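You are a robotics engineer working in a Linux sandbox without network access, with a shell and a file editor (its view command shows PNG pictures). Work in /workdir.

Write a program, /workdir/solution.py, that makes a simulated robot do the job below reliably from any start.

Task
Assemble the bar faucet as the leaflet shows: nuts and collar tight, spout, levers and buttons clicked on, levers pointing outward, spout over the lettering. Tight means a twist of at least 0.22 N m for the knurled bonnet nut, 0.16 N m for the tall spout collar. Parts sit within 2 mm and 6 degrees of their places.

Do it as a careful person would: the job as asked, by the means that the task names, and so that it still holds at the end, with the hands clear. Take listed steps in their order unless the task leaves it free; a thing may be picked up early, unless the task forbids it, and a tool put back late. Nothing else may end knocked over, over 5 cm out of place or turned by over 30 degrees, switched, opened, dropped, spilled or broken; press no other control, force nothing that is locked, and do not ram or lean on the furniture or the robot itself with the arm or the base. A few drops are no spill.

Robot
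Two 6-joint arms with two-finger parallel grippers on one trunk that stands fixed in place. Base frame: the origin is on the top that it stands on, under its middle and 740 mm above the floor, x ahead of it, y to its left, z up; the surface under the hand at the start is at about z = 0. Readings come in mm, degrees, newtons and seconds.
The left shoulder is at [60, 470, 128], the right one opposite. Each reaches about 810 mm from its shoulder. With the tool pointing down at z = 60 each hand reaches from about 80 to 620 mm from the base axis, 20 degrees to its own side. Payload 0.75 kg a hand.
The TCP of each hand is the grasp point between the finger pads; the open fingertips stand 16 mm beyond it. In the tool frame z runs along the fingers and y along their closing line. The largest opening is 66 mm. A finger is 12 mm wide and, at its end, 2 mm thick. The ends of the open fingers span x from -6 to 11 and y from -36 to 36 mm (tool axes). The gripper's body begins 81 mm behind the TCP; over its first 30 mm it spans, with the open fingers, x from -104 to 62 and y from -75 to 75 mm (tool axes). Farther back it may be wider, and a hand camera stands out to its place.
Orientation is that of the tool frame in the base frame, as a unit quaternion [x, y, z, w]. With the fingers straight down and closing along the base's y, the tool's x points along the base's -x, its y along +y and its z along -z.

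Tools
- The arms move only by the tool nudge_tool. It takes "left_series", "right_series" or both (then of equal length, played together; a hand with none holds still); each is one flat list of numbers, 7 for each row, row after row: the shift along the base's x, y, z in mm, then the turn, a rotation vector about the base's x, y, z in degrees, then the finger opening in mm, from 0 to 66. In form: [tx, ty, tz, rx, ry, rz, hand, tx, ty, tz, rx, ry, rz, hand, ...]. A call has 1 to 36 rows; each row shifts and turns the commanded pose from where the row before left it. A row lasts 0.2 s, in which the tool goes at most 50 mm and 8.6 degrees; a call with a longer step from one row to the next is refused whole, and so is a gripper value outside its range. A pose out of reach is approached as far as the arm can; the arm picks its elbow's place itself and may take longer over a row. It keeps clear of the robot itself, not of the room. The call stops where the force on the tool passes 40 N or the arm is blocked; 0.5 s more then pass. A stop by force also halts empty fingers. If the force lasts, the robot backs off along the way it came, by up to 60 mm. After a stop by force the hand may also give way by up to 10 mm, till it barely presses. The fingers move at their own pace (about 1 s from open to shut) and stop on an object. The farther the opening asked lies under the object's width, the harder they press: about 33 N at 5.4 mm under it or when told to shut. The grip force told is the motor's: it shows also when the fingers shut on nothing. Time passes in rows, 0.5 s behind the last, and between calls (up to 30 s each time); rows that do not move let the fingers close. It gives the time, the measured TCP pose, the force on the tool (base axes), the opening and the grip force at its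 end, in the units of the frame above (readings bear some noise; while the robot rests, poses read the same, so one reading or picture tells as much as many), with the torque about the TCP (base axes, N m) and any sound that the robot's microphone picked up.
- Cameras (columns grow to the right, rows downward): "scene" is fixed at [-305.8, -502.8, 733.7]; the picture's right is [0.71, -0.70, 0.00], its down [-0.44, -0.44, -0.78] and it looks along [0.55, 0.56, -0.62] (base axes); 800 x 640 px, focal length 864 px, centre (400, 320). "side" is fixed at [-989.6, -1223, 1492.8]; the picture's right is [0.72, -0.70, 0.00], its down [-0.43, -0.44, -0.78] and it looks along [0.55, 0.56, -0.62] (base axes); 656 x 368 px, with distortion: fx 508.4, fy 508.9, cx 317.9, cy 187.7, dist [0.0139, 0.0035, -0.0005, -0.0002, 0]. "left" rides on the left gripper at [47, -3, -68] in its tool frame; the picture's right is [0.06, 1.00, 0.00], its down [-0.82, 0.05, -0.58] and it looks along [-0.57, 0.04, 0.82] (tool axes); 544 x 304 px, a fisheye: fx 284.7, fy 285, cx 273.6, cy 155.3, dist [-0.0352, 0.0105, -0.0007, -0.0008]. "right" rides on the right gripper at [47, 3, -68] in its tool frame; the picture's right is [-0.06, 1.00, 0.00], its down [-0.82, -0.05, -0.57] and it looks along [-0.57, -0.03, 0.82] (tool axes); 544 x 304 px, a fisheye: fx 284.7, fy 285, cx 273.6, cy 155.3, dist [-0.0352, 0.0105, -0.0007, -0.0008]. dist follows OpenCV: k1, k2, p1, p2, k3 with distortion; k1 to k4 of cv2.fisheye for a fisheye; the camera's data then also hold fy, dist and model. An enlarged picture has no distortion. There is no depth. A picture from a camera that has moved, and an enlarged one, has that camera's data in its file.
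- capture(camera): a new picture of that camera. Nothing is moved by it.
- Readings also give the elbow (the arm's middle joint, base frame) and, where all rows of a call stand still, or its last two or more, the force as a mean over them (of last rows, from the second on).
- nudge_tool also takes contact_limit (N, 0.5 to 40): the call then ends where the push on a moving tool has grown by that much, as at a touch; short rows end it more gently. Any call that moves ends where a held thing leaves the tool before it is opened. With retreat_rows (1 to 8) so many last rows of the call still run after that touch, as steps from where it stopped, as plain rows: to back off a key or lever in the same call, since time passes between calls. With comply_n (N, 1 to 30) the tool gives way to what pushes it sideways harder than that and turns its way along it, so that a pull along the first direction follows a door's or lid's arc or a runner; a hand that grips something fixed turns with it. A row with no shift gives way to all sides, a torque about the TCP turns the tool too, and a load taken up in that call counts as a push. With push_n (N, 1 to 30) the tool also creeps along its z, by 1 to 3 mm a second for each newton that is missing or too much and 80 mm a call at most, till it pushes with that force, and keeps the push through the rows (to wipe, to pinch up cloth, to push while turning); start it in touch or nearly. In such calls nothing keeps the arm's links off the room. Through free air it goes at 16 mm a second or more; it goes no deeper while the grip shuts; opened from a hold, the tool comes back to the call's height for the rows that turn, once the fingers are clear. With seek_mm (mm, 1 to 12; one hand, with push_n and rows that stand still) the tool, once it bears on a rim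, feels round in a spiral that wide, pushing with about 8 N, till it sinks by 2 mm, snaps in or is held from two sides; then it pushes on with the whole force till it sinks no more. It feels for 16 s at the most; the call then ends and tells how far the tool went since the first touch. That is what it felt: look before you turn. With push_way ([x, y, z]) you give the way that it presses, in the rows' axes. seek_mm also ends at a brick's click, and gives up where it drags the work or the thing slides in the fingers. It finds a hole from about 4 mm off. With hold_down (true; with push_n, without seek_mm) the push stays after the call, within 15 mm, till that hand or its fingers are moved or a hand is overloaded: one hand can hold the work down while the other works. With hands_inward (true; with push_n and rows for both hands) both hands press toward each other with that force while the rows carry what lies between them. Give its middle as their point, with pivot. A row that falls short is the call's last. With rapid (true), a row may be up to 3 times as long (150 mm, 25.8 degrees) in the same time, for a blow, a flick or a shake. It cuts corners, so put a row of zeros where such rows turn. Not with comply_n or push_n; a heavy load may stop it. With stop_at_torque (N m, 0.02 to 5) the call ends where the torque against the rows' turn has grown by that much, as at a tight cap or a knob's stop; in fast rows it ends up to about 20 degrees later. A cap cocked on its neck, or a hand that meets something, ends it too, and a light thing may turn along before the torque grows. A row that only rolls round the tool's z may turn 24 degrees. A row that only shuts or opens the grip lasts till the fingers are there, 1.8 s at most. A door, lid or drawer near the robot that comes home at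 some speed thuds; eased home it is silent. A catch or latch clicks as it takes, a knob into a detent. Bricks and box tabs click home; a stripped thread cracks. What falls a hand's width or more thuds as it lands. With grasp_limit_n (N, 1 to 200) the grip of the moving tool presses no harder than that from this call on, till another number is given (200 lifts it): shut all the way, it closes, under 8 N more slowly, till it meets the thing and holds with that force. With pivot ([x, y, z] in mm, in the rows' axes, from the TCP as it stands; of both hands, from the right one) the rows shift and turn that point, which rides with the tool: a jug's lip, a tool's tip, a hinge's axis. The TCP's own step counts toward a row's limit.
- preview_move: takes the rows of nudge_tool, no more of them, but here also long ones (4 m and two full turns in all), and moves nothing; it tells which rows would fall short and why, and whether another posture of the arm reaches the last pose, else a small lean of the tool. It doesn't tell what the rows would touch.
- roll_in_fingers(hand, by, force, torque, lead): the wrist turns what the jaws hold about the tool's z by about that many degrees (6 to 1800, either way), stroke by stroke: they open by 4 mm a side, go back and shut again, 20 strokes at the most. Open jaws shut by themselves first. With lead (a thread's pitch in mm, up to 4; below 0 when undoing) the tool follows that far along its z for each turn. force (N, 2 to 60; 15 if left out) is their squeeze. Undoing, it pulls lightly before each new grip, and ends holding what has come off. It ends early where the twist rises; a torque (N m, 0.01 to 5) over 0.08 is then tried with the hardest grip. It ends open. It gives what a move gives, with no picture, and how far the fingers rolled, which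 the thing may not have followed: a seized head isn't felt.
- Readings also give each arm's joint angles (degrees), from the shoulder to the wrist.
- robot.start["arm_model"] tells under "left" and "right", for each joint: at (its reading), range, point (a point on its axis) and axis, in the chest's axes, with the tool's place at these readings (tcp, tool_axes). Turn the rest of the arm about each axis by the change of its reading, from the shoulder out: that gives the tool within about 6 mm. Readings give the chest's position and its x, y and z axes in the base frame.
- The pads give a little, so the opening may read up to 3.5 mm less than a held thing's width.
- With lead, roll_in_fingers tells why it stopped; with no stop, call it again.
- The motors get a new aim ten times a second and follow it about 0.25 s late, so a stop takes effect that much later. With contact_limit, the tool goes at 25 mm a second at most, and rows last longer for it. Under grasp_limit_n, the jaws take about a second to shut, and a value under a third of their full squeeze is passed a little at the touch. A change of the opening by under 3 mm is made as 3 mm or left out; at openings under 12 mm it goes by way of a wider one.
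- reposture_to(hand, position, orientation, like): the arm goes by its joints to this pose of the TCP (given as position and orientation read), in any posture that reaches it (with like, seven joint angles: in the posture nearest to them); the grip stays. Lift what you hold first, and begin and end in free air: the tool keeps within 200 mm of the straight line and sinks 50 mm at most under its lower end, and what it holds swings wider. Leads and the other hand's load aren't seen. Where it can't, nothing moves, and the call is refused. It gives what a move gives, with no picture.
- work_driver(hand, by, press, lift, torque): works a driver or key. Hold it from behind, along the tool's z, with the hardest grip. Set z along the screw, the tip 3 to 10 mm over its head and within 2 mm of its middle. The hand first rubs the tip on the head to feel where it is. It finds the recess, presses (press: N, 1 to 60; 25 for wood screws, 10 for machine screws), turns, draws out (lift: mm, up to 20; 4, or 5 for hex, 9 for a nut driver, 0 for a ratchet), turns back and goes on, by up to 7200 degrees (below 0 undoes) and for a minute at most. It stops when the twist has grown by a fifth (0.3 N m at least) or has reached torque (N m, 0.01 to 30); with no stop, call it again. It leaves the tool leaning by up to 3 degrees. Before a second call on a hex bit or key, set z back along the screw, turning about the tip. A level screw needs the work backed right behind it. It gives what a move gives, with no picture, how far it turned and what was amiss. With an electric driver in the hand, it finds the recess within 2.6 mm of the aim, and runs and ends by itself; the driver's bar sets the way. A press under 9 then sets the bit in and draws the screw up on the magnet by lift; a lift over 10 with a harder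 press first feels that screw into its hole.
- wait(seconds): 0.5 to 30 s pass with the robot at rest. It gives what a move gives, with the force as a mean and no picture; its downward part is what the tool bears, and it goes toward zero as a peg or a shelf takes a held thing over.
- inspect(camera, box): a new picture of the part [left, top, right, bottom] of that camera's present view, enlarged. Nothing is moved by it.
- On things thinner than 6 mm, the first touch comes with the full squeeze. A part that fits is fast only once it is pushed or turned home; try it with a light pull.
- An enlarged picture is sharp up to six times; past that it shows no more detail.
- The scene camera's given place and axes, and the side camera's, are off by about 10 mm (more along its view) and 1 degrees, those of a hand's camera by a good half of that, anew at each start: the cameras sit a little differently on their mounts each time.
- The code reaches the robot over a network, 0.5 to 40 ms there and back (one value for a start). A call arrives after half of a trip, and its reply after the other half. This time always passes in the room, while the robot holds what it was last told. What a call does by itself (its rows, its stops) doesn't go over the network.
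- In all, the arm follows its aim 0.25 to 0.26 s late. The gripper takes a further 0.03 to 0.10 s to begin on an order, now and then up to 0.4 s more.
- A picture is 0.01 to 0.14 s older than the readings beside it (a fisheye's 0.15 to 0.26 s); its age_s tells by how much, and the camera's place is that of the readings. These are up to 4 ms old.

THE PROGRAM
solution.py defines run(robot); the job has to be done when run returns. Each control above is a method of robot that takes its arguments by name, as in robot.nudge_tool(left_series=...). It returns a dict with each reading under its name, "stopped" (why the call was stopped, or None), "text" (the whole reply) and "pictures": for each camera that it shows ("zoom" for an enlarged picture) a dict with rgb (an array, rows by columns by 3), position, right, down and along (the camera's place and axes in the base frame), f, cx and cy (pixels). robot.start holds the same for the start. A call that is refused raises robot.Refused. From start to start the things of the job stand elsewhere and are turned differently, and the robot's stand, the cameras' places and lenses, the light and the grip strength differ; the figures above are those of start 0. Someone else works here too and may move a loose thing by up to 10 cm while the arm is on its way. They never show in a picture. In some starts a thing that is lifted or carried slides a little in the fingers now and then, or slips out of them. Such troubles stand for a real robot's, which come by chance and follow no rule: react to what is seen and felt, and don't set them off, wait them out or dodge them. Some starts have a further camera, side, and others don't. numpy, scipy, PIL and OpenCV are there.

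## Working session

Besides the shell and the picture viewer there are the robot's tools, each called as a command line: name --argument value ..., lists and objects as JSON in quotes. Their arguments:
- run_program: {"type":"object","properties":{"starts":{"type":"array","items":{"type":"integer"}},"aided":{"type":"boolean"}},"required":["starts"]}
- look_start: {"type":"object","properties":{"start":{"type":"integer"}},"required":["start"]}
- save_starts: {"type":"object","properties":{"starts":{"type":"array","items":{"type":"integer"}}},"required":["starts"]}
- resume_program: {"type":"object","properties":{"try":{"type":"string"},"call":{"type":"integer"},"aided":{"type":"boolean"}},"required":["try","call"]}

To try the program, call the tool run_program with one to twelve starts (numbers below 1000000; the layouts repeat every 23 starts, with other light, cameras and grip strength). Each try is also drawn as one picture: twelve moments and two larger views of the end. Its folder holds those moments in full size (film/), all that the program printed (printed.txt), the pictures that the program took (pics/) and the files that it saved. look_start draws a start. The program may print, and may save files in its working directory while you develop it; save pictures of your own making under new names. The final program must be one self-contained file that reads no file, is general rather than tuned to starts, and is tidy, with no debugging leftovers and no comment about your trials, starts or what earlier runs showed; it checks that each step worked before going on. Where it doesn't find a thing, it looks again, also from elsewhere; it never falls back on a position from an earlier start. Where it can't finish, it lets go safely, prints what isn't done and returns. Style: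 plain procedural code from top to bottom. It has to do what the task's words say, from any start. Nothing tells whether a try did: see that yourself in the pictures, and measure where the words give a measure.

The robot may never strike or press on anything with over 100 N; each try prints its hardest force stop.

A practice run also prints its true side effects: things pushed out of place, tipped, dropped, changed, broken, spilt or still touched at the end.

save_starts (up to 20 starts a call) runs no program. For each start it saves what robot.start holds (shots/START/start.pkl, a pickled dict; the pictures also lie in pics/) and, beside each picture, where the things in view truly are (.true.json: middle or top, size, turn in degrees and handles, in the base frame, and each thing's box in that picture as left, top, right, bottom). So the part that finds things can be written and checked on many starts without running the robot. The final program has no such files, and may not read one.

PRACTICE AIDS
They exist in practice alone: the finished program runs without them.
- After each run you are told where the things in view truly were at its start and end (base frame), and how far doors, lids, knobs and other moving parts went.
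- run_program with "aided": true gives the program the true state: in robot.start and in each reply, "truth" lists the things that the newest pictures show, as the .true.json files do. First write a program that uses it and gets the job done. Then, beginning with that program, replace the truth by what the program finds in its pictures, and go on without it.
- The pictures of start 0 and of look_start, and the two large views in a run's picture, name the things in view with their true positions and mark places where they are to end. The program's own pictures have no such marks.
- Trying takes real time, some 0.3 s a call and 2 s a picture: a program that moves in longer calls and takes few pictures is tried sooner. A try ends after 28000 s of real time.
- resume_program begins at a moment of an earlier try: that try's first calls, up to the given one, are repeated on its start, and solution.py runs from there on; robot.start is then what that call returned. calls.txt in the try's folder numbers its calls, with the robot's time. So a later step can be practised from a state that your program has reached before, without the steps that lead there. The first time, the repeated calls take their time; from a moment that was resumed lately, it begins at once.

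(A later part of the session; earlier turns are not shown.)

```bash
cd /workdir && cat src/00_head.py src/10_geometry.py src/20_arm.py
```

```text
"""Assemble the bar faucet with two arms and their hand cameras.

Lengths are in millimetres. A pose is a 4 x 4 matrix in the base frame unless its name says otherwise.
"""
from itertools import product
from types import SimpleNamespace as Record

import cv2
import numpy as np
from scipy.spatial import cKDTree
from scipy.spatial.transform import Rotation

cv2.setNumThreads(1)
RANDOM = np.random.default_rng(0)
DEGREE = np.pi / 180
UP = np.array([0.0, 0.0, 1.0])
DOWN = np.diag([-1.0, 1.0, -1.0])


def need(condition, complaint):
    """Give up the step in hand unless the condition holds."""
    if not condition:
        raise RuntimeError(complaint)


# ---------------------------------------------------------------- geometry

def turn(vector):
    return cv2.Rodrigues(np.asarray(vector, float))[0]


def turn_vector(rotation):
    return Rotation.from_matrix(rotation).as_rotvec()


def about(axis, degrees):
    return turn(np.eye(3)["xyz".index(axis)] * degrees * DEGREE)


def nearest_rotation(matrix):
    left, _, right = np.linalg.svd(matrix)
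    return left @ right


def unit(vector):
    return vector / np.maximum(np.linalg.norm(vector, axis=-1, keepdims=True), 1e-9)


def pose(place=(0, 0, 0), rotation=np.eye(3)):
    result = np.eye(4)
    result[:3, :3], result[:3, 3] = rotation, place
    return result


def inverse(frame):
    return pose(-frame[:3, :3].T @ frame[:3, 3], frame[:3, :3].T)


def apply(frame, points):
    return np.asarray(points, float) @ frame[:3, :3].T + frame[:3, 3]


def raised(frame, height):
    return pose(UP * height) @ frame


def twisted(frame, twist):
    """The frame after a shift and a turn about its origin (six numbers, base axes)."""
    return pose(frame[:3, 3] + twist[:3], turn(twist[3:]) @ frame[:3, :3])


def twist_between(first, second):
    return np.r_[second[:3, 3] - first[:3, 3], turn_vector(second[:3, :3] @ first[:3, :3].T)]


def angle_between(first, second):
    return np.arccos(np.clip(unit(first) @ unit(second), -1, 1)) / DEGREE


def spread(across, height, tilt, yaw):
    """Covariance of a twist, from its deviations in millimetres and degrees."""
    return np.diag(np.r_[across, across, height, np.array([tilt, tilt, yaw]) * DEGREE] ** 2)


# ---------------------------------------------------------------- arms

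JOINTS = [0, 1, 3, 4, 5, 6]
SHOULDER, ELBOW = 1, 2
LEAST_BEND = 26 * DEGREE
FRICTION = np.radians([0.14, 1.1, 0.33, 0.0, 0.17, 0.15])
STIFFNESS = np.array([0.8, 4.3, 4.0, 0.2, 0.63, 0.2]) / DEGREE
SAG = np.radians([0, 1.15, 0.65, 0, 0, 0])
WIDE_OPEN = 66.0


def make_arm(job, side):
    start = job.robot.start
    model = start["arm_model"][side]
    chest = np.round(start["chest position"])
    arm = Record(job=job, side=side, outward=1 if side == "left" else -1, opening=WIDE_OPEN, held=None, offsets=np.zeros(6), shift=np.zeros(3),
                 lag=np.zeros(6),
                 zero=np.radians(model["at"])[JOINTS],
                 limits=np.radians(np.array(model["range"])[JOINTS] + [4, -4]),
                 pivots=np.array(model["point"])[JOINTS] + chest,
                 axes=unit(np.array(model["axis"])[JOINTS]),
                 home=pose(model["tcp"] + chest, nearest_rotation(np.transpose(model["tool_axes"]))))
    arm.limits[ELBOW, 0] = LEAST_BEND
    read(arm, start)
    arm.given_mount = arm.mount = inverse(tool_pose(arm)) @ camera_pose(start["pictures"][side])
    arm.lens = make_view(arm, start["pictures"][side])
    return arm


def forward(arm, joints):
    """Tool pose, its Jacobian and the joints' pivots."""
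    frame, axes, pivots = np.eye(4), [], []
    for axis, pivot, angle in zip(arm.axes, arm.pivots, joints - arm.zero):
        axes.append(frame[:3, :3] @ axis)
        pivots.append(apply(frame, pivot))
        rotation = turn(axis * angle)
        frame = frame @ pose(pivot - rotation @ pivot, rotation)
    tool, axes, pivots = frame @ arm.home, np.array(axes), np.array(pivots)
    return tool, np.hstack([np.cross(axes, tool[:3, 3] - pivots), axes]).T, pivots


def solve(arm, goal, joints):
    """Joint angles near the given ones that reach the goal, or None."""
    for _ in range(25):
        tool, jacobian, _ = forward(arm, joints)
        step = np.linalg.lstsq(jacobian, twist_between(tool, goal), rcond=None)[0]
        size = abs(step).max()
        joints = joints + step * min(1, 0.4 / (size + 1e-9))
        if size < 1e-3:
            return joints
    return None


def joints_for(arm, goal):
    """True joint angles, elbow up and within their limits, that reach the goal, or None."""
    outward = goal[:3, 3] - arm.pivots[0]
    joints = np.radians([0, 10, 90, 0, 80, 0.0])
    joints[0] = np.arctan2(outward[1], outward[0]) * arm.axes[0, 2]
    tool, jacobian, _ = forward(arm, joints)
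    joints[5] = twist_between(tool, goal)[3:] @ jacobian[3:, 5]
    joints = solve(arm, goal, joints)
    if joints is None:
        return None
    joints = (joints + np.pi) % (2 * np.pi) - np.pi
    low, high = arm.limits.T + arm.offsets
    return joints if (joints > low).all() and (joints < high).all() else None


def tool_pose(arm):
    return forward(arm, arm.joints + arm.offsets)[0]


def read(arm, reply):
    """Take the arm's joint angles, its grip and the torques on its joints from a reply."""
    joints = np.radians(reply[arm.side + "_joint angles"])[JOINTS]
    tool, jacobian, pivots = forward(arm, joints)
    rows = np.vstack([np.eye(6) / DEGREE, jacobian[:3]])
    miss = np.r_[np.zeros(6), reply[arm.side + "_position"] + arm.shift - tool[:3, 3]]
    arm.joints = joints + np.linalg.lstsq(rows, miss, rcond=None)[0]
    arm.width = reply[arm.side + "_width"]
    arm.squeeze = reply[arm.side + "_grasp_force"]
    moments = np.cross(pivots[4] - pivots, reply[arm.side + "_ft_force"]) / 1000 + reply[arm.side + "_wrist_torque"]
    arm.torques = (jacobian[3:].T * moments).sum(1)


def call(job, control, **arguments):
    reply = getattr(job.robot, control)(**arguments)
    for arm in job.arms:
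        read(arm, reply)
    job.snaps += "snap" in reply["text"] or "click" in reply["text"]
    return reply


def send(arm, rows, **options):
    """Play rows of shift and turn with the arm's present opening."""
    for first in range(0, len(rows), 36):
        series = [float(value) for row in rows[first:first + 36] for value in (*row, arm.opening)]
        reply = call(arm.job, "nudge_tool", **{arm.side + "_series": series}, **options)
        if reply["stopped"]:
            break
    return reply


def rows_between(arm, commands):
    """Rows that take the arm's command through a series of joint angles."""
    tools, rows = [forward(arm, joints)[0] for joints in commands], []
    for first, second in zip(tools, tools[1:]):
        step = twist_between(first, second) / np.repeat([1, DEGREE], 3)
        count = int(max(np.linalg.norm(step[:3]) / 48, np.linalg.norm(step[3:]) / 8.4)) + 1
        rows += [step / count] * count
    return rows


def command(arm):
    """The joint angles that the motors aim at, reckoned from how the joints last moved and what they bear."""
    for joint, torques, slack in ((SHOULDER, (-23.5, -2, 3.8, 25), 0.6), (ELBOW, (-22, -1.8, 1.8, 22), 0.45)):
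        felt = np.interp(arm.torques[joint], torques, FRICTION[joint] * np.array([1, 1, -1, -1]) + np.radians([5, 0, 0, -5]))
        if abs(felt - arm.lag[joint]) > slack * DEGREE:
            arm.lag[joint] = felt
    return arm.joints + arm.lag - SAG


def follow(arm, path, rest=1, **options):
    """Run through a path of true joint angles, adding what each joint's friction swallows where it turns back."""
    last, commands = arm.joints + arm.offsets, [command(arm)]
    for joints in path:
        arm.lag = np.where(abs(joints - last) > 0.02 * DEGREE, np.sign(joints - last) * FRICTION, arm.lag)
        last = joints
        commands.append(joints - arm.offsets + arm.lag - SAG)
    return send(arm, rows_between(arm, commands) + [np.zeros(6)] * rest, **options)


def bear_down(arm, force):
    """Set the motors' aims so that the fingertips press straight down with this force; none takes the load off."""
    tool, jacobian, _ = forward(arm, arm.joints + arm.offsets)
    torques = -force / 1000 * (jacobian[2] + np.cross(jacobian[3:].T, 12 * tool[:3, 2])[:, 2])
    start, arm.lag = command(arm), torques / STIFFNESS + np.clip(torques / 0.5, -1, 1) * FRICTION
    return send(arm, rows_between(arm, np.linspace(start, arm.joints + arm.lag - SAG, 5)) + [np.zeros(6)] * 2)


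def roll(arm, degrees, step, **options):
    """Turn the tool about its own z, clockwise as seen from behind it."""
    count = int(abs(degrees) / step) + 1
    row = np.r_[0, 0, 0, forward(arm, command(arm))[0][:3, 2] * degrees / count]
    return send(arm, [row] * count + [np.zeros(6)] * 2, **options)


def straight_path(arm, start, end, speed=36.0):
    """Joint angles that take the tool along a straight line, at up to so many millimetres a row."""
    here, there = (forward(arm, joints)[0][:3, 3] for joints in (start, end))
    count = int(1.4 * max(np.linalg.norm(there - here) / speed, abs(end - start).max() / (8 * DEGREE))) + 1
    path = []
    for share in (1 - np.cos(np.arange(1, count + 1) * np.pi / count)) / 2:
        blend = start + share * (end - start)
        joints = solve(arm, pose(here + share * (there - here), forward(arm, blend)[0][:3, :3]), blend)
        path.append(np.clip(blend if joints is None else joints, *(arm.limits.T + arm.offsets)))
    return path


def move(arm, goal, speed=36.0, **options):
    end = joints_for(arm, goal)
    need(end is not None, f"the {arm.side} arm cannot reach there")
    return follow(arm, straight_path(arm, arm.joints + arm.offsets, end, speed), **options)


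def miss(arm, goal, tip):
    """How far a point of the tool is from where it is to be."""
    return apply(goal, tip) - apply(tool_pose(arm), tip)


def inch(arm, goal, tip, **options):
    """One short, exact step for a point of the tool; the sticky shoulder is spared where a slight lean will do."""
    joints = arm.joints + arm.offsets
    tool, jacobian, _ = forward(arm, joints)
    jacobian[:3] += np.cross(jacobian[3:].T, tool[:3, :3] @ tip).T
    error = twist_between(tool @ pose(tip), goal @ pose(tip))
    step = np.linalg.solve(jacobian, error)
    sliding = step[SHOULDER] > 0 and arm.lag[SHOULDER] > 0.7 * DEGREE
    if not sliding and abs(step[SHOULDER]) < 1.2 * DEGREE:
        jacobian[:, SHOULDER] = 0
        weights = np.diag([1, 1, 1, 10, 10, 10.0])
        step = np.linalg.lstsq(weights @ jacobian, weights @ error, rcond=None)[0]
    count = int(np.linalg.norm(error[:3]) / 5) + 1
    return follow(arm, [joints + step * (row + 1) / count for row in range(count)], **options)


def lower(arm, goal, tip, tolerance=1.0, back=UP):
    """Come down to the goal from the given side in ever shorter steps, correcting sideways at each."""
    for _ in range(10):
        error = miss(arm, goal, tip)
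        gap = -error @ back
        if gap < 1.2 and np.linalg.norm(error + gap * back) < tolerance:
            return True
        left = 0.4 * gap - 1 if gap > 5 else min(gap, 0)
        if inch(arm, pose(back * left) @ goal, tip)["stopped"]:
            break
    return False


def set_fingers(arm, opening, **options):
    arm.opening = min(opening, WIDE_OPEN)
    return send(arm, [np.zeros(6)] * 2, **options)


def camera_pose(picture):
    return pose(picture["position"], nearest_rotation(np.transpose([picture[key] for key in ("right", "down", "along")])))
```

```bash
cd /workdir && cat src/30_vision.py src/40_models.py src/45_parts.py
```

```text
# ---------------------------------------------------------------- pictures

# Cross-sections of a finger in tool axes: z, least and greatest x, inner and outer y beyond half the opening.
FINGER = np.array([[15, -1.6, 8.6, -0.1, 1.2], [-25, -16.4, 16.4, 4, 19.5], [-36, -21, 25, 5, 21], [-62, -33, 25, 5, 21]])


def make_view(arm, picture):
    rgb = picture["rgb"]
    view = Record(rgb=rgb, size=np.array(rgb.shape[1::-1]), distances=None,
                  focal=np.array([picture["f"], picture.get("fy", picture["f"])]),
                  centre=np.array([picture["cx"], picture["cy"]]) - 0.5,
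                  fisheye=picture["dist"] if picture.get("model") == "fisheye" else None,
                  image=np.log(cv2.GaussianBlur(rgb.astype(np.float32), (0, 0), 0.9) + 30),
                  joints=solve(arm, pose(arm.shift) @ camera_pose(picture) @ inverse(arm.given_mount), arm.joints))
    view.tool = forward(arm, view.joints + arm.offsets)[0]
    view.pose = view.tool @ arm.mount
    view.mask = finger_mask(view, arm.width)
    return view


def look(arm, place=None, radius=None):
    """A picture from the hand's camera: all of it, or enlarged around a place."""
    robot = arm.job.robot
    if place is None:
        return make_view(arm, robot.capture(camera=arm.side)["pictures"][arm.side])
    point = apply(inverse(tool_pose(arm) @ arm.mount), place)
    half = np.clip(arm.lens.focal[0] * radius / np.linalg.norm(point), 45, arm.lens.size[1] / 2 - 1)
    middle = np.clip(to_pixels(arm.lens, point), half, arm.lens.size - half)
    box = [int(value) for value in (*(middle - half), *(middle + half))]
    return make_view(arm, robot.inspect(camera=arm.side, box=box)["pictures"]["zoom"])


def to_pixels(view, points):
    """Pixels of points given in the camera's axes."""
    if view.fisheye is None:
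        return points[..., :2] / np.maximum(points[..., 2:], 1e-3) * view.focal + view.centre
    sideways = np.maximum(np.hypot(points[..., :1], points[..., 1:2]), 1e-6)
    angle = np.arctan2(sideways, points[..., 2:])
    bent = angle * np.polyval([*view.fisheye[::-1], 1], angle * angle)
    return points[..., :2] / sideways * bent * view.focal + view.centre


def project(view, points):
    return to_pixels(view, apply(inverse(view.pose), points))


def sample(image, pixels):
    pixels = np.atleast_2d(pixels).astype(np.float32)
    grid = pixels if pixels.ndim == 3 else pixels[None]
    values = cv2.remap(image, grid, None, cv2.INTER_LINEAR, borderMode=cv2.BORDER_REPLICATE)
    return values if pixels.ndim == 3 else values[0]


def in_sight(view, pixels):
    inside = (pixels > 3).all(-1) & (pixels < view.size - 4).all(-1)
    return inside & (sample(view.mask, pixels) == 0)


def finger_mask(view, width):
    """Which pixels the fingers cover."""
    mask = np.zeros(view.size[::-1], np.uint8)
    sections = np.vstack([np.linspace(first, second, 4) for first, second in zip(FINGER, FINGER[1:])])
    for side in (-1, 1):
        rims = [[(x, side * (width / 2 + y), z) for x in np.linspace(low, high, 4) for y in (inner, outer)]
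                for z, low, high, inner, outer in sections]
        for first, second in zip(rims, rims[1:]):
            cover(mask, project(view, apply(view.tool, first + second)))
    return cv2.dilate(mask, np.ones((int(view.focal[0] / 55) | 1,) * 2, np.uint8))


def cover(mask, pixels):
    cv2.fillConvexPoly(mask, cv2.convexHull(np.clip(pixels, -2e4, 2e4).astype(np.int32)), 255)


def mask_out(view, model, frame):
    for solid in model.rods:
        cover(view.mask, project(view, surface(make_model([np.zeros((0, 6))], [rod(solid.start, solid.end, solid.radius + 2)]), frame)))


def top_view(view, height, x_range, y_range, step=1.0):
    """The picture laid out on a level plane (rows along x, columns along y), and which cells it shows."""
    x, y = np.meshgrid(np.arange(*x_range, step), np.arange(*y_range, step), indexing="ij")
    pixels = project(view, np.stack([x, y, np.full_like(x, height)], -1))
    return sample(view.image, pixels), in_sight(view, pixels)


# ---------------------------------------------------------------- fitting edge models to pictures

def ring(radius, z, y=0.0, count=28, x=0.0, arc=(0, 360), y_radius=None):
    """Edge points, each with its direction, around a level circle or oval."""
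    angle = np.radians(arc[0] + (np.arange(count) + 0.5) / count * (arc[1] - arc[0]))
    cos, sin, zero, wide = np.cos(angle), np.sin(angle), np.zeros(count), y_radius or radius
    return np.c_[x + radius * cos, y + wide * sin, z + zero, unit(np.c_[-radius * sin, wide * cos, zero])]


def line(start, end, count):
    start, end = np.asarray(start, float), np.asarray(end, float)
    shares = (np.arange(count)[:, None] + 0.5) / count
    return np.c_[start + shares * (end - start), np.tile(unit(end - start), (count, 1))]


def rod(start, end, radius, outlined=True):
    """A solid cylinder: it hides edges, and its outline is an edge itself."""
    start, end = np.asarray(start, float), np.asarray(end, float)
    return Record(start=start, end=end, radius=radius, outlined=outlined)


def post(radius, low, high, y=0.0, outlined=True):
    return rod((0, y, low), (0, y, high), radius, outlined)


def make_model(edges, rods=()):
    return Record(edges=np.vstack(edges), rods=list(rods))


def placed(model, frame):
    edges = np.c_[apply(frame, model.edges[:, :3]), model.edges[:, 3:] @ frame[:3, :3].T]
    return make_model([edges], [rod(apply(frame, r.start), apply(frame, r.end), r.radius, r.outlined) for r in model.rods])


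def surface(model, frame):
    """Points all over a model's edges and rods."""
    points = [model.edges[:, :3]]
    for solid in model.rods:
        span = solid.end - solid.start
        rim = ring(solid.radius, 0, count=int(6 + solid.radius))[:, :2] @ np.linalg.svd(span[None])[2][1:]
        points += [centre + rim for centre in np.linspace(solid.start, solid.end, int(np.linalg.norm(span) / 6) + 2)]
    return apply(frame, np.vstack(points))


def hidden(points, eye, rods):
    result = np.zeros(len(points), bool)
    for solid in rods:
        length = np.linalg.norm(solid.end - solid.start)
        axis, offset, sight = (solid.end - solid.start) / length, points - solid.start, eye - points
        level, climb = offset @ axis, sight @ axis + 1e-6
        offset, sight = offset - level[:, None] * axis, sight - climb[:, None] * axis
        first, second = (0.2 - level) / climb, (length - 0.2 - level) / climb
        enter, leave = np.maximum(np.minimum(first, second), 0), np.minimum(np.maximum(first, second), 1)
        nearest = np.clip(-(offset * sight).sum(1) / ((sight * sight).sum(1) + 1e-9), enter, leave)
        result |= (leave > enter) & (((offset + nearest[:, None] * sight) ** 2).sum(1) < (solid.radius - 0.15) ** 2)
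    return result


def visible_edges(view, model, frame):
    """The model's edges and outlines that face the camera, in the base frame."""
    eye = apply(inverse(frame), view.pose[:3, 3])
    edges = [model.edges]
    for solid in model.rods:
        span, toward = solid.end - solid.start, eye - solid.start
        across = toward - unit(span) * (toward @ unit(span))
        distance = np.linalg.norm(across)
        count = int(np.linalg.norm(span) / 2.5 * distance / np.linalg.norm(toward))
        if solid.outlined and count and distance > 1.3 * solid.radius:
            cos = solid.radius / distance
            sideways = np.cross(unit(span), across) * np.sqrt(1 - cos * cos)
            for rim in (cos * (cos * across + sideways), cos * (cos * across - sideways)):
                edges.append(line(solid.start + rim, solid.end + rim, count))
    edges = np.vstack(edges)
    return placed(make_model([edges[~hidden(edges[:, :3], eye, model.rods)]]), frame).edges


def edges_in_picture(view, model, frame):
    """Visible edge points, their pixels and normals, and how far a twist of the model moves them along these."""
    edges = visible_edges(view, model, frame)
    edges = edges[in_sight(view, project(view, edges[:, :3]))]
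    points = edges[:, :3]
    pixels = project(view, points)
    slopes = np.stack([(project(view, points + 0.01 * axis) - pixels) * 100 for axis in np.eye(3)], 1)
    normals = unit(np.einsum("nji,nj->ni", slopes, edges[:, 3:])[:, ::-1] * [1, -1])
    slopes = np.einsum("nji,ni->nj", slopes, normals)
    return points, pixels, normals, np.c_[slopes, np.cross(points - frame[:3, 3], slopes)]


def edge_distances(view):
    """For eight directions, each pixel's distance from an edge of that direction."""
    if view.distances is None:
        slopes = [cv2.Sobel(view.image, -1, order, 1 - order, scale=500) for order in (1, 0)]
        strongest = (slopes[0] ** 2 + slopes[1] ** 2).argmax(2)[..., None]
        across, down = (np.take_along_axis(slope, strongest, 2)[..., 0] for slope in slopes)
        edges = (cv2.Canny(across.astype(np.int16), down.astype(np.int16), 60, 110, L2gradient=True) > 0) & (view.mask == 0)
        direction = np.arctan2(down, across) * 8 / np.pi
        view.distances = np.stack([
            cv2.distanceTransform(np.uint8(~edges | (abs((direction - index + 4) % 8 - 4) >= 1)), cv2.DIST_L2, 3)
            for index in range(8)])
    return view.distances


def closeness(view, pixels, normals, slack):
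    """Mean nearness of edge points to picture edges of their direction, from 0 to 1."""
    direction = np.round(np.arctan2(normals[:, 1], normals[:, 0]) * 8 / np.pi).astype(int) % 8
    cells = np.clip(pixels + 0.5, 0, view.size - 1).astype(int)
    return (1 / (1 + (edge_distances(view)[direction, cells[..., 1], cells[..., 0]] / slack) ** 2)).mean(-1)


def scatter(covariance, count):
    return RANDOM.standard_normal((count, 6)) @ np.linalg.cholesky(covariance).T


def search(view, model, guess, covariance, keep=3):
    """The likeliest poses of a model near a guess, found by trying many and shaking the best."""
    points, _, normals, slopes = edges_in_picture(view, model, guess)
    if len(points) < 12:
        return []
    some = RANDOM.permutation(len(points))[:120]
    camera = inverse(view.pose)
    points, normals = np.float32(points[some] - guess[:3, 3]), normals[some]
    prior, metric = np.linalg.inv(covariance), slopes.T @ slopes / len(slopes)

    def merit(twists, slack):
        rotations = np.float32(camera[:3, :3] @ Rotation.from_rotvec(twists[:, 3:]).as_matrix())
        moved = points @ rotations.transpose(0, 2, 1) + np.float32(apply(camera, guess[:3, 3] + twists[:, :3]))[:, None]
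        return 100 * closeness(view, to_pixels(view, moved), normals, slack) - 0.5 * ((twists @ prior) * twists).sum(1)

    doubt = np.sqrt(np.trace(metric @ covariance))
    twists = np.vstack([np.zeros(6), scatter(1.5 * covariance, int(np.clip(30 * doubt ** 1.5, 200, 6000)))])
    slack = float(np.clip(doubt / 4, 1.5, 7))
    twists = twists[np.argsort(-merit(twists, slack))[:16]]
    for slack in np.geomspace(slack, 1.3, int(5 + slack)):
        trials = twists[:, None] + scatter(np.linalg.inv(3 * prior + 5 * metric / slack ** 2), 16 * 24).reshape(16, 24, 6)
        trials[:, 0] = twists
        merits = merit(trials.reshape(-1, 6), slack).reshape(16, 24)
        twists = trials[np.arange(16), merits.argmax(1)]
    best = []
    for twist in twists[np.argsort(-merits.max(1))]:
        if len(best) < keep and all((twist - other) @ metric @ (twist - other) > 4 for other in best):
            best.append(twist)
    return [twisted(guess, twist) for twist in best]


def edge_peaks(view, pixels, normals, reach):
    """The three strongest picture edges along each normal: their offsets and weights."""
    steps = np.arange(-reach - 2, reach + 3)
    track = pixels[:, None] + steps[:, None] * normals[:, None]
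    before, middle, after = (sample(view.image, track + shift * normals[:, None, ::-1] * [1, -1]) for shift in (-1.3, 0, 1.3))
    profile = (before + middle + after) / 3
    slope = np.linalg.norm(profile[:, 2:] - profile[:, :-2], axis=2) / 2
    crosswise = np.linalg.norm(after - before, axis=2)[:, 2:-2] / 2.6
    left, peak, right = slope[:, :-2], slope[:, 1:-1], slope[:, 2:]
    strength = np.maximum(peak - crosswise - 0.007, 0) * ((peak > left) & (peak >= right))
    offsets = steps[2:-2] + 0.5 * (left - right) / np.minimum(left - 2 * peak + right, -1e-6)
    order = np.argsort(-strength, 1)[:, :3]
    strength, offsets = np.take_along_axis(strength, order, 1), np.take_along_axis(offsets, order, 1)
    return np.where(strength > 0, offsets, 1e3), strength / (strength + 0.025)


def refine(views, model, frame, guess, covariance):
    """Pull a model onto the edges of one or more pictures. The score is the share of its edges that were found."""
    prior = np.linalg.inv(covariance)
    for reach, slacks in ((7, (5, 3.5, 2.5, 1.8)), (3, (1.8, 1.5, 1.5))):
        found = []
        for view in views:
            _, pixels, normals, slopes = edges_in_picture(view, model, frame)
            if len(pixels):
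                found.append((slopes, *edge_peaks(view, pixels, normals, reach)))
        if sum(len(item[0]) for item in found) < 12:
            return None
        slopes, offsets, weights = (np.vstack(item) for item in zip(*found))
        strayed, twist = twist_between(guess, frame), np.zeros(6)
        for slack in slacks:
            gaps = offsets - (slopes @ twist)[:, None]
            pulls = weights / (1 + (gaps / slack) ** 2) ** 2
            score = pulls.max(1).mean()
            pulls = pulls ** 2 / (pulls.sum(1, keepdims=True) + 1e-9) * 2 / slack ** 2
            information = (slopes.T * pulls.sum(1)) @ slopes
            twist += np.linalg.solve(information + prior, (pulls * gaps).sum(1) @ slopes - prior @ (twist + strayed))
        frame = twisted(frame, twist)
    strayed += twist
    return Record(pose=frame, score=score, count=len(slopes), information=information,
                  merit=100 * score - 0.5 * strayed @ prior @ strayed)


def fit(views, model, guess, covariance):
    """The best pose of a model near a guess, or None."""
    fits = [refine(views, model, frame, guess, covariance) for frame in search(views[-1], model, guess, covariance)]
    return max(filter(None, fits), key=lambda found: found.merit, default=None)


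# ---------------------------------------------------------------- the faucet's parts

PORT_SPACING = 50.8
PORT_TOP = 72.0
BLOCK_TOP = -36.2
BLOCK_HALF = np.array([60.2, 110.5])
LETTERING = -43.15


def block_edges():
    """The tap body's block and lettering; origin on top of the middle port, x away from the lettering, y toward HOT."""
    x, z, (depth, length) = LETTERING, BLOCK_TOP, BLOCK_HALF
    edges = [line((side * depth, -105, z - 1.6), (side * depth, 105, z - 1.6), 24) for side in (-1, 1)]
    edges += [line((-55, side * length, z - 1.6), (55, side * length, z - 1.6), 14) for side in (-1, 1)]
    edges += [line((x - 7, y, z), (x + (7 if y > 50 else 4), y, z), 4) for y in (73.1, 70.0, 63.2, 60.1, 35.8, 32.6)]
    edges += [line((x - 4, y, z), (x + 4, y, z), 4) for y in (-53.7, -56.5, -65.7, -68.5)]
    edges += [line((x + 7.6, 28.3, z), (x + 7.6, 40.3, z), 4), line((x - 6.8, -55, z), (x - 6.8, -63, z), 4)]
    edges += [ring(7.9, z, 49.6, 16, x, y_radius=7.8), ring(5.4, z, 49.6, 12, x, y_radius=4.6),
              ring(7.0, z, -44.75, 16, x, y_radius=6.9), ring(4.7, z, -44.75, 12, x, y_radius=4.0),
              ring(7.0, z, -30.5, 10, x, (-10, 190), 6.9)]
    return edges


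def port_model():
    rims = [ring(radius, z, count=20) for radius, z in ((9.45, -1.55), (10.5, 0), (12.6, 0), (13.55, -1.55))]
    return make_model(rims, [post(13.55, BLOCK_TOP, -1.3)])


def joined(models):
    return make_model([model.edges for model in models], [solid for model in models for solid in model.rods])


BARE_BODY = joined([make_model(block_edges())] + [placed(port_model(), pose((0, y * PORT_SPACING, 0))) for y in (-1, 0, 1)])


def turned_model(rings, posts, rods=()):
    """A round part about z, from its rings (radius, z) and its solid lengths (radius, low, high)."""
    return make_model([ring(radius, z, count=int(12 + 1.3 * radius)) for radius, z in rings],
                      [post(*length) for length in posts] + list(rods))


def cover_model():
    edges = [ring(14.1, 8, y * PORT_SPACING) for y in (-1, 0, 1)]
    for radius, z in ((25, 8), (25, -8)):
        edges += [ring(radius, z, 55 * side, 20, arc=(0, 180 * side)) for side in (-1, 1)]
        edges += [line((radius * side, -55, z), (radius * side, 55, z), 24) for side in (-1, 1)]
    return make_model(edges, [post(24.5, -8, 7.9, y, False) for y in np.linspace(-55, 55, 12)])


def spout_model():
    """Origin on the stem's axis under the flange; the outlet lies toward -x."""
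    arch = [(42.5 * (np.cos(angle) - 1), 0, 87.5 + 42.5 * np.sin(angle)) for angle in np.linspace(0, np.pi, 11)]
    tube = [(0, 0, 5), *arch, (-85, 0, 80)]
    return make_model([ring(10.8, 0), ring(10.8, 2.1), ring(7.5, 4.8), ring(8.7, 80.7, x=-85), ring(8.7, 66.7, x=-85)],
                      [rod(start, end, 6.8) for start, end in zip(tube, tube[1:])]
                      + [rod((-85, 0, 66.7), (-85, 0, 80.7), 8.7), post(10.8, 0, 2.1), post(7.5, -44, 0)])


MODELS = {
    "cover": cover_model(),
    "seal": turned_model([(3, 5.3), (8.05, 5.3), (9, 4.3), (9, -4.3)], [(9, -4.3, 4.3), (8, 4, 5.3, 0, False)]),
    "cartridge": turned_model([(2.8, 23), (4, 21.3), (6, 5.5), (6, -7), (12.5, -7), (12.5, -9), (9, -22)],
                              [(4, 7, 21.3), (6, -7, 5.5), (12.5, -9, -7), (9, -22, -9)]),
    "nut": turned_model([(7, 16), (16.95, 16), (17.6, 3.5), (17.5, -15.5)], [(17.5, -15.5, 3.5), (17, 3.5, 16, 0, False)]),
    "collar": turned_model([(8.5, 22), (14.7, 22), (17.4, 19.1), (17.4, -1), (17.4, -4.2), (17.3, -22), (15.1, -22)],
                           [(17.4, -22, 19.1), (14.7, 19, 22, 0, False)]),
    "lever": turned_model([(8.1, 12.8), (9.25, 14), (13.5, 14), (14, 3), (14, -13.5)], [(14, -13.5, 13.3)],
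                          [rod((13, 0, -4), (30, 0, -1.2), 4.7), rod((30, 0, -1.2), (62.4, 0, 7), 4.4)]),
    "button": turned_model([(8, 4.7), (8, -4.7)], [(8, -4.7, 4.7)]),
    "spout": spout_model(),
}

ANY_WAY = range(0, 360, 15)


def kind(half, width, hold, reach, slant, squeeze=200, yaws=ANY_WAY, pitches=(0, 15, -15, 30, -30, 45, -45), shifts=(0,), pad=3.3,
         middle=(0, 0, 0)):
    """How a part is handled: half its height, its width and height at the pinch, how far it reaches out from its middle,
    and the most that the fingers may slant against its axis while it is mounted."""
    return Record(half=half, width=width, hold=hold, reach=reach, slant=slant, squeeze=squeeze, yaws=yaws, shifts=shifts,
                  pitches=pitches, pinch=np.array([pad, 0, 12]), middle=middle)


KINDS = {
    "cover": kind(8, 50, -1, 80, 30, yaws=(90, 270), pitches=(0, 15, -15, 25, -25), shifts=(0, 25, -25)),
    "seal": kind(5.25, 18, 2.5, 10, 15, squeeze=12),
    "cartridge": kind(23, 12, -0.5, 24, 30),
    "nut": kind(16, 35, 2, 22, 0, pad=0.5),
    "collar": kind(22, 35, 10, 26, 0, pad=0.5, pitches=(0, 35, -35, 45, -45, 55, -55)),
    "lever": kind(14, 28, 0, 42, 15, yaws=(-40, -20, 0, 20, 40, 140, 160, 180, 200, 220), middle=(22, 0, 0)),
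    "button": kind(5.5, 16, 3.5, 10, 15, squeeze=20),
    "spout": kind(44, 14, 18, 80, 60, yaws=(45, 60, 75, 90, 105, 255, 270, 285, 300, 315), pitches=(48, 54), middle=(-42, 0, 65)),
}


def make_spot(kind_name, port, entry, height, colour=None, yaws=ANY_WAY):
    """A place on the tap body: the part's height over the ports where it starts to go on, and where it ends."""
    return Record(kind=kind_name, y=port * PORT_SPACING, entry=entry, height=height, colour=colour, yaws=yaws, seat=None,
                  name=f"the {colour + ' ' if colour else ''}{kind_name} at the {('middle', 'hot', 'cold')[port]} port")


def leaflet_steps():
    sides = ((1, "red"), (-1, "blue"))
    return ([make_spot("cover", 0, 8, -28, yaws=(0, 180))]
            + [make_spot("seal", port, 5.25, -21) for port in (1, 0, -1)]
            + [make_spot("cartridge", port, 23, 8) for port, _ in sides]
            + [make_spot("nut", port, 47, -2) for port, _ in sides]
            + [make_spot("collar", 0, 22, 4.4)]
            + [make_spot("lever", port, 45, 29, colour, (90 * port,)) for port, colour in sides]
            + [make_spot("button", port, 48.5, 45, colour) for port, colour in sides]
            + [make_spot("spout", 0, 70.4, 26.4, yaws=(0,))])
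```

```bash
cd /workdir && cat src/50_calibrate.py src/60_plan.py
```

```text
# ---------------------------------------------------------------- calibrating each arm on its fingers and on the tap body

SIGHT = np.array([-0.33, 0.0, 0.94])
# Six joint offsets, the twist of the camera's mount, and the body's x, y and yaw.
CALIBRATION_DOUBT = np.r_[np.radians([0.6, 0.8, 0.8, 2.5, 2.5, 2.5]), 6, 6, 6, np.radians([0.7] * 3), 40, 40, 0.3]
# Yaw, lean and distance of the pictures taken for it.
CALIBRATION_VIEWS = [(0, 0, 250), (40, 0, 180), (85, 0, 200), (60, 20, 360), (20, 25, 180), (-30, 10, 240), (-80, 0, 190),
                     (-20, 0, 150)]


def tool_rotation(arm, place, yaw, lean=0.0):
    """Fingers down, turned by the yaw and pointing away from the arm's base by the lean."""
    outward = unit((place - arm.pivots[0]) * [1, 1, 0])
    return turn(np.cross(outward, UP) * lean * DEGREE) @ about("z", yaw) @ DOWN


def vantage(arm, place, distance, yaw, lean=0.0):
    """A tool pose from which the camera sees the place clear of the fingers, or None."""
    for more in range(0, 50, 5):
        rotation = tool_rotation(arm, place, yaw, lean + more)
        goal = pose(place - rotation @ (arm.mount[:3, 3] + distance * SIGHT), rotation)
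        if joints_for(arm, goal) is not None:
            return goal
    return None


def body_at(x, y, yaw):
    return pose((x, y, PORT_TOP), turn(UP * yaw))


def finger_model(width):
    edges = []
    for side in (-1, 1):
        corners = np.array([[15.3, 16.9, -19.8], [8.6, 1.1, 14.7], [8.6, -0.1, 14.7], [-1.6, -0.1, 14.7], [-14.4, 3.5, -19.8]])
        corners = (corners + [0, width / 2, 0]) * [1, side, 1]
        edges += [line(corners[0], corners[1], 16), line(corners[2], corners[3], 10), line(corners[3], corners[4], 16)]
    return make_model(edges)


def calibration_gap(arm, state, sighting):
    """The twist from where a picture shows the fingers or the body to where the calibration has them."""
    tool = forward(arm, sighting.joints + state[:6])[0]
    seen = tool @ twisted(arm.given_mount, state[6:12]) @ sighting.relative
    return twist_between(seen, tool if sighting.fingers else body_at(*state[12:]))


def calibration_slopes(arm, state, sighting):
    gap = calibration_gap(arm, state, sighting)
    steps = CALIBRATION_DOUBT * 1e-3
    return gap, np.transpose([calibration_gap(arm, state + step, sighting) - gap for step in np.diag(steps)]) / steps


def adjust(arm, calibration):
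    """Fit the arm's offsets, the camera's mount and the body's place to all sightings so far."""
    state = calibration.state
    for _ in range(3):
        information = np.diag(CALIBRATION_DOUBT ** -2.0)
        pull = -information @ np.r_[state[:12], np.zeros(3)]
        for sighting in calibration.sightings:
            gap, slopes = calibration_slopes(arm, state, sighting)
            sighting.misfit = gap @ sighting.weight @ gap
            weight = sighting.weight / (1 + sighting.misfit / 20 * (sighting.passes > 1))
            information += slopes.T @ weight @ slopes
            pull -= slopes.T @ weight @ gap
            sighting.passes += 1
        state = state + np.linalg.solve(information, pull)
    calibration.state, calibration.doubt = state, np.linalg.inv(information)
    calibration.body = body_at(*state[12:])
    arm.offsets, arm.mount = state[:6].copy(), twisted(arm.given_mount, state[6:12])


def add_sighting(arm, calibration, view, model, guess, fingers=False):
    """Fit a model where the calibration expects it and, if it is there, learn from it."""
    sighting = Record(joints=view.joints, relative=inverse(view.pose) @ guess, fingers=fingers, passes=0)
    slopes = calibration_slopes(arm, calibration.state, sighting)[1]
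    floor = spread(0.25, 0.25, 0.08, 0.08)
    found = fit([view], model, guess, 1.5 * slopes @ calibration.doubt @ slopes.T + 9 * floor)
    if found is None or found.score < 0.4 or found.count < 60:
        return False
    sighting.relative = inverse(view.pose) @ found.pose
    sighting.weight = np.linalg.inv(np.linalg.inv(found.information + 1e-6 * np.eye(6)) + floor)
    calibration.sightings.append(sighting)
    adjust(arm, calibration)
    return True


def sight_fingers(arm, calibration):
    view = look(arm, tool_pose(arm)[:3, 3], 60)
    view.mask[:] = 0
    return add_sighting(arm, calibration, view, finger_model(arm.width), view.tool, fingers=True)


def spot_body(view):
    """The x, y and yaw at which a picture shows a row of three brass ports with red lettering beside it."""
    x_range, y_range = (100, 480), (-250, 250)
    image, seen = top_view(view, PORT_TOP - 12, x_range, y_range, 2.0)
    warmth = (image[..., 0] + image[..., 1]) / 2 - image[..., 2]
    warmth = np.clip(warmth - np.median(warmth[seen]), 0, 0.7) * seen
    x, y = np.mgrid[-40:41, -40:41] * 2.0
    best = (0, None)
    for yaw in np.radians(np.arange(-45, 46, 3)):
        across, along = abs(x * np.cos(yaw) + y * np.sin(yaw)), abs(y * np.cos(yaw) - x * np.sin(yaw))
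        bar, around = (across < 14) & (along < 64), (across < 28) & (along < 78)
        response = cv2.filter2D(np.float32(warmth), -1, np.float32(bar / bar.sum() - around / around.sum()))
        row, column = np.unravel_index(response.argmax(), response.shape)
        best = max(best, (response.max(), (x_range[0] + 2 * row, y_range[0] + 2 * column, yaw)))
    return best[1]


def calibrate(arm):
    """Find the arm's joint offsets and its camera's mount from pictures; gives the tap body's x, y and yaw."""
    for first_yaw in (0, 30, -30, 60):
        arm.offsets, arm.mount = np.zeros(6), arm.given_mount
        calibration = Record(state=np.zeros(15), doubt=np.diag(CALIBRATION_DOUBT ** 2), sightings=[])
        move(arm, vantage(arm, np.array([290.0, 0, 50]), 290, -arm.outward * first_yaw))
        spot = sight_fingers(arm, calibration) and spot_body(look(arm))
        if not spot:
            continue
        calibration.state[12:] = spot
        calibration.doubt[12:, 12:] = np.diag([5, 5, 3 * DEGREE]) ** 2
        body = body_at(*spot)
        if not add_sighting(arm, calibration, look(arm, apply(body, (0, 0, -20)), 140), BARE_BODY, body):
            continue
        for index, (yaw, lean, distance) in enumerate(CALIBRATION_VIEWS):
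            body = calibration.body
            move(arm, vantage(arm, apply(body, (-15, 25 * arm.outward, -20)), distance, -arm.outward * yaw, lean))
            add_sighting(arm, calibration, look(arm, apply(body, (-10, 0, -20)), 110), BARE_BODY, body)
            if index % 3 == 0:
                sight_fingers(arm, calibration)
        good = [sighting.fingers for sighting in calibration.sightings if sighting.misfit < 25]
        if good.count(True) >= 2 and good.count(False) >= 6:
            return calibration.state[12:]
    need(False, "the tap body was not found")


def rebase(arm, seen, agreed):
    """Turn and shift the arm's model so that it has the tap body where both arms agree it is."""
    arm.offsets[0] += (agreed[2] - seen[2]) * arm.axes[0, 2]
    base = arm.pivots[0]
    arm.shift = body_at(*agreed)[:3, 3] - base - turn(UP * (agreed[2] - seen[2])) @ (body_at(*seen)[:3, 3] - base)
    arm.pivots, arm.home = arm.pivots + arm.shift, pose(arm.shift) @ arm.home

# ---------------------------------------------------------------- keeping clear of things

SIDE_LIMIT = 585.0
# Balls that hold the gripper's body and the wrist, in tool axes: x, y, z, radius.
HAND_BALLS = np.array([(-10, y, -92, 26) for y in np.linspace(-56, 56, 7)]
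                      + [(51, 0, -76, 18), (30, 0, -95, 20), (-50, 0, -110, 26), (-78, 0, -112, 28), (-100, 0, -116, 28),
                         (0, 0, -130, 40), (0, 0, -165, 40), (0, 0, -200, 42)])


def hand_balls(opening, held=None):
    """Balls that hold the fingers, the hand and its load, in tool axes."""
    sections = np.vstack([np.linspace(first, second, count, endpoint=False)
                          for first, second, count in zip(FINGER, FINGER[1:], (7, 2, 3))])
    fingers = [(x, side * (opening / 2 + y), z, 0) for z, low, high, inner, outer in sections
               for x in np.linspace(low, high, 3) for y in (inner, outer) for side in (-1, 1)]
    load = surface(MODELS[held.kind], held.in_hand)[::4] if held else np.zeros((0, 3))
    return np.vstack([fingers, HAND_BALLS, np.c_[load, np.zeros(len(load))]])


def arm_balls(arm, joints, hand):
    """The hand's balls and those of the arm's links, in the base frame."""
    tool, jacobian, pivots = forward(arm, joints)
    upper = pivots[ELBOW] - pivots[SHOULDER]
    corner = pivots[SHOULDER] + 0.98 * turn(jacobian[3:, SHOULDER] * -11.3 * DEGREE) @ upper
    links = np.vstack([np.linspace(pivots[ELBOW], pivots[4], 8), np.linspace(corner, corner - upper / 2, 4)])
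    return np.vstack([np.c_[apply(tool, hand[:, :3]), hand[:, 3]], np.c_[links, np.full(len(links), 30)]])


def floor_at(job, points):
    """Height of the table, or of the board or block on it, under each point."""
    height = np.zeros(len(points))
    for slab in job.slabs + [Record(pose=raised(job.body, BLOCK_TOP), half=BLOCK_HALF)]:
        inside = (abs(apply(inverse(slab.pose), points)[:, :2]) < slab.half).all(1)
        height = np.maximum(height, inside * slab.pose[2, 3])
    return height


def obstacles(job, but=None, port=None):
    """Points on everything but one part, or but the stack on the port at this y."""
    points = job.fixtures + [apply(job.body, np.vstack(block_edges())[:, :3])]
    points += [surface(MODELS[part.kind], part.pose) for part in job.loose if part is not but]
    if port is None:
        points.append(surface(BARE_BODY, job.body))
    points += [surface(MODELS[spot.kind], job.body @ spot.seat) for spot in job.mounted
               if port is None or spot.y != port and spot.kind != "cover"]
    return cKDTree(np.vstack(points))


def clearance(job, tree, balls):
    """The least room between the balls and the things, and their least height over the floor."""
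    room = tree.query(balls[:, :3], distance_upper_bound=100)[0] - balls[:, 3]
    room = np.minimum(room, SIDE_LIMIT - abs(balls[:, 1]) - balls[:, 3])
    return min(room.min(), 50), (balls[:, 2] - balls[:, 3] - floor_at(job, balls[:, :3])).min()


def room_at(arm, tree, goal, hand):
    """The clearance of the arm at a tool pose; negative where it cannot go."""
    joints = joints_for(arm, goal)
    return (-100, -100) if joints is None else clearance(arm.job, tree, arm_balls(arm, joints, hand))


def lifted(arm, joints, height):
    """Joint angles that hold the tool at this height over where it is, leaning outward if need be."""
    tool = forward(arm, joints)[0]
    outward = unit((tool[:3, 3] - arm.pivots[0]) * [1, 1, 0])
    for lean in range(0, 60, 6):
        rotation = turn(np.cross(outward, UP) * lean * DEGREE) @ tool[:3, :3]
        result = joints_for(arm, pose((*tool[:2, 3], max(height, tool[2, 3])), rotation))
        if result is not None:
            return result
    return joints


def rise(arm, height):
    start = arm.joints + arm.offsets
    return follow(arm, straight_path(arm, start, lifted(arm, start, tool_pose(arm)[2, 3] + height), 15))


def travel(arm, goal):
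    """Go to a tool pose, rising over whatever is in the way."""
    start, end = arm.joints + arm.offsets, joints_for(arm, goal)
    need(end is not None, f"the {arm.side} arm cannot reach there")
    tree, hand = obstacles(arm.job), hand_balls(max(arm.width, arm.opening), arm.held)

    def room(joints):
        return min(clearance(arm.job, tree, arm_balls(arm, joints, hand)))

    enough, choices = min(25, room(start) - 2, room(end) - 2), []
    for height in (0, 130, 170, 210, 250, 290):
        stops = [start, lifted(arm, start, height), lifted(arm, end, height), end]
        legs = [straight_path(arm, first, second) if abs(first - second).max() > 0.01 else []
                for first, second in zip(stops, stops[1:])]
        spare = min([room(joints) - enough for joints in legs[0] + legs[2]] + [room(joints) - 22 for joints in legs[1]] + [0])
        choices.append((spare, -height, sum(legs, []) or [end]))
        if spare >= 0:
            break
    return follow(arm, max(choices, key=lambda choice: choice[:2])[2])


def viewpoint(arm, place, distance, yaw=None):
    """A vantage with room around it, as near as can be to the given yaw or else to the hand's present one."""
    tree, hand = obstacles(arm.job), hand_balls(max(arm.width, arm.opening), arm.held)
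    if yaw is None:
        yaw = np.degrees(np.arctan2(*-tool_pose(arm)[1::-1, 0]))
    choices = []
    for farther, lean in ((0, 0), (0, -20), (40, 0), (40, -20), (90, 0), (150, 0)):
        for change in sorted(range(-180, 180, 30), key=abs):
            goal = vantage(arm, place, distance + farther, yaw + change, lean)
            room = -100 if goal is None else min(room_at(arm, tree, goal, hand))
            if room > 22:
                return goal
            choices.append((room, len(choices), goal))
    need(max(choices)[0] > 8, f"the {arm.side} arm has no room to look there")
    return max(choices)[2]


def park(arm):
    if np.linalg.norm(tool_pose(arm)[:3, 3] - parking(arm)[:3, 3]) > 40:
        travel(arm, parking(arm))


def parking(arm):
    return pose((260, 260 * arm.outward, 260), DOWN)


def make_way_for(arm):
    park(next(other for other in arm.job.arms if other is not arm))
```

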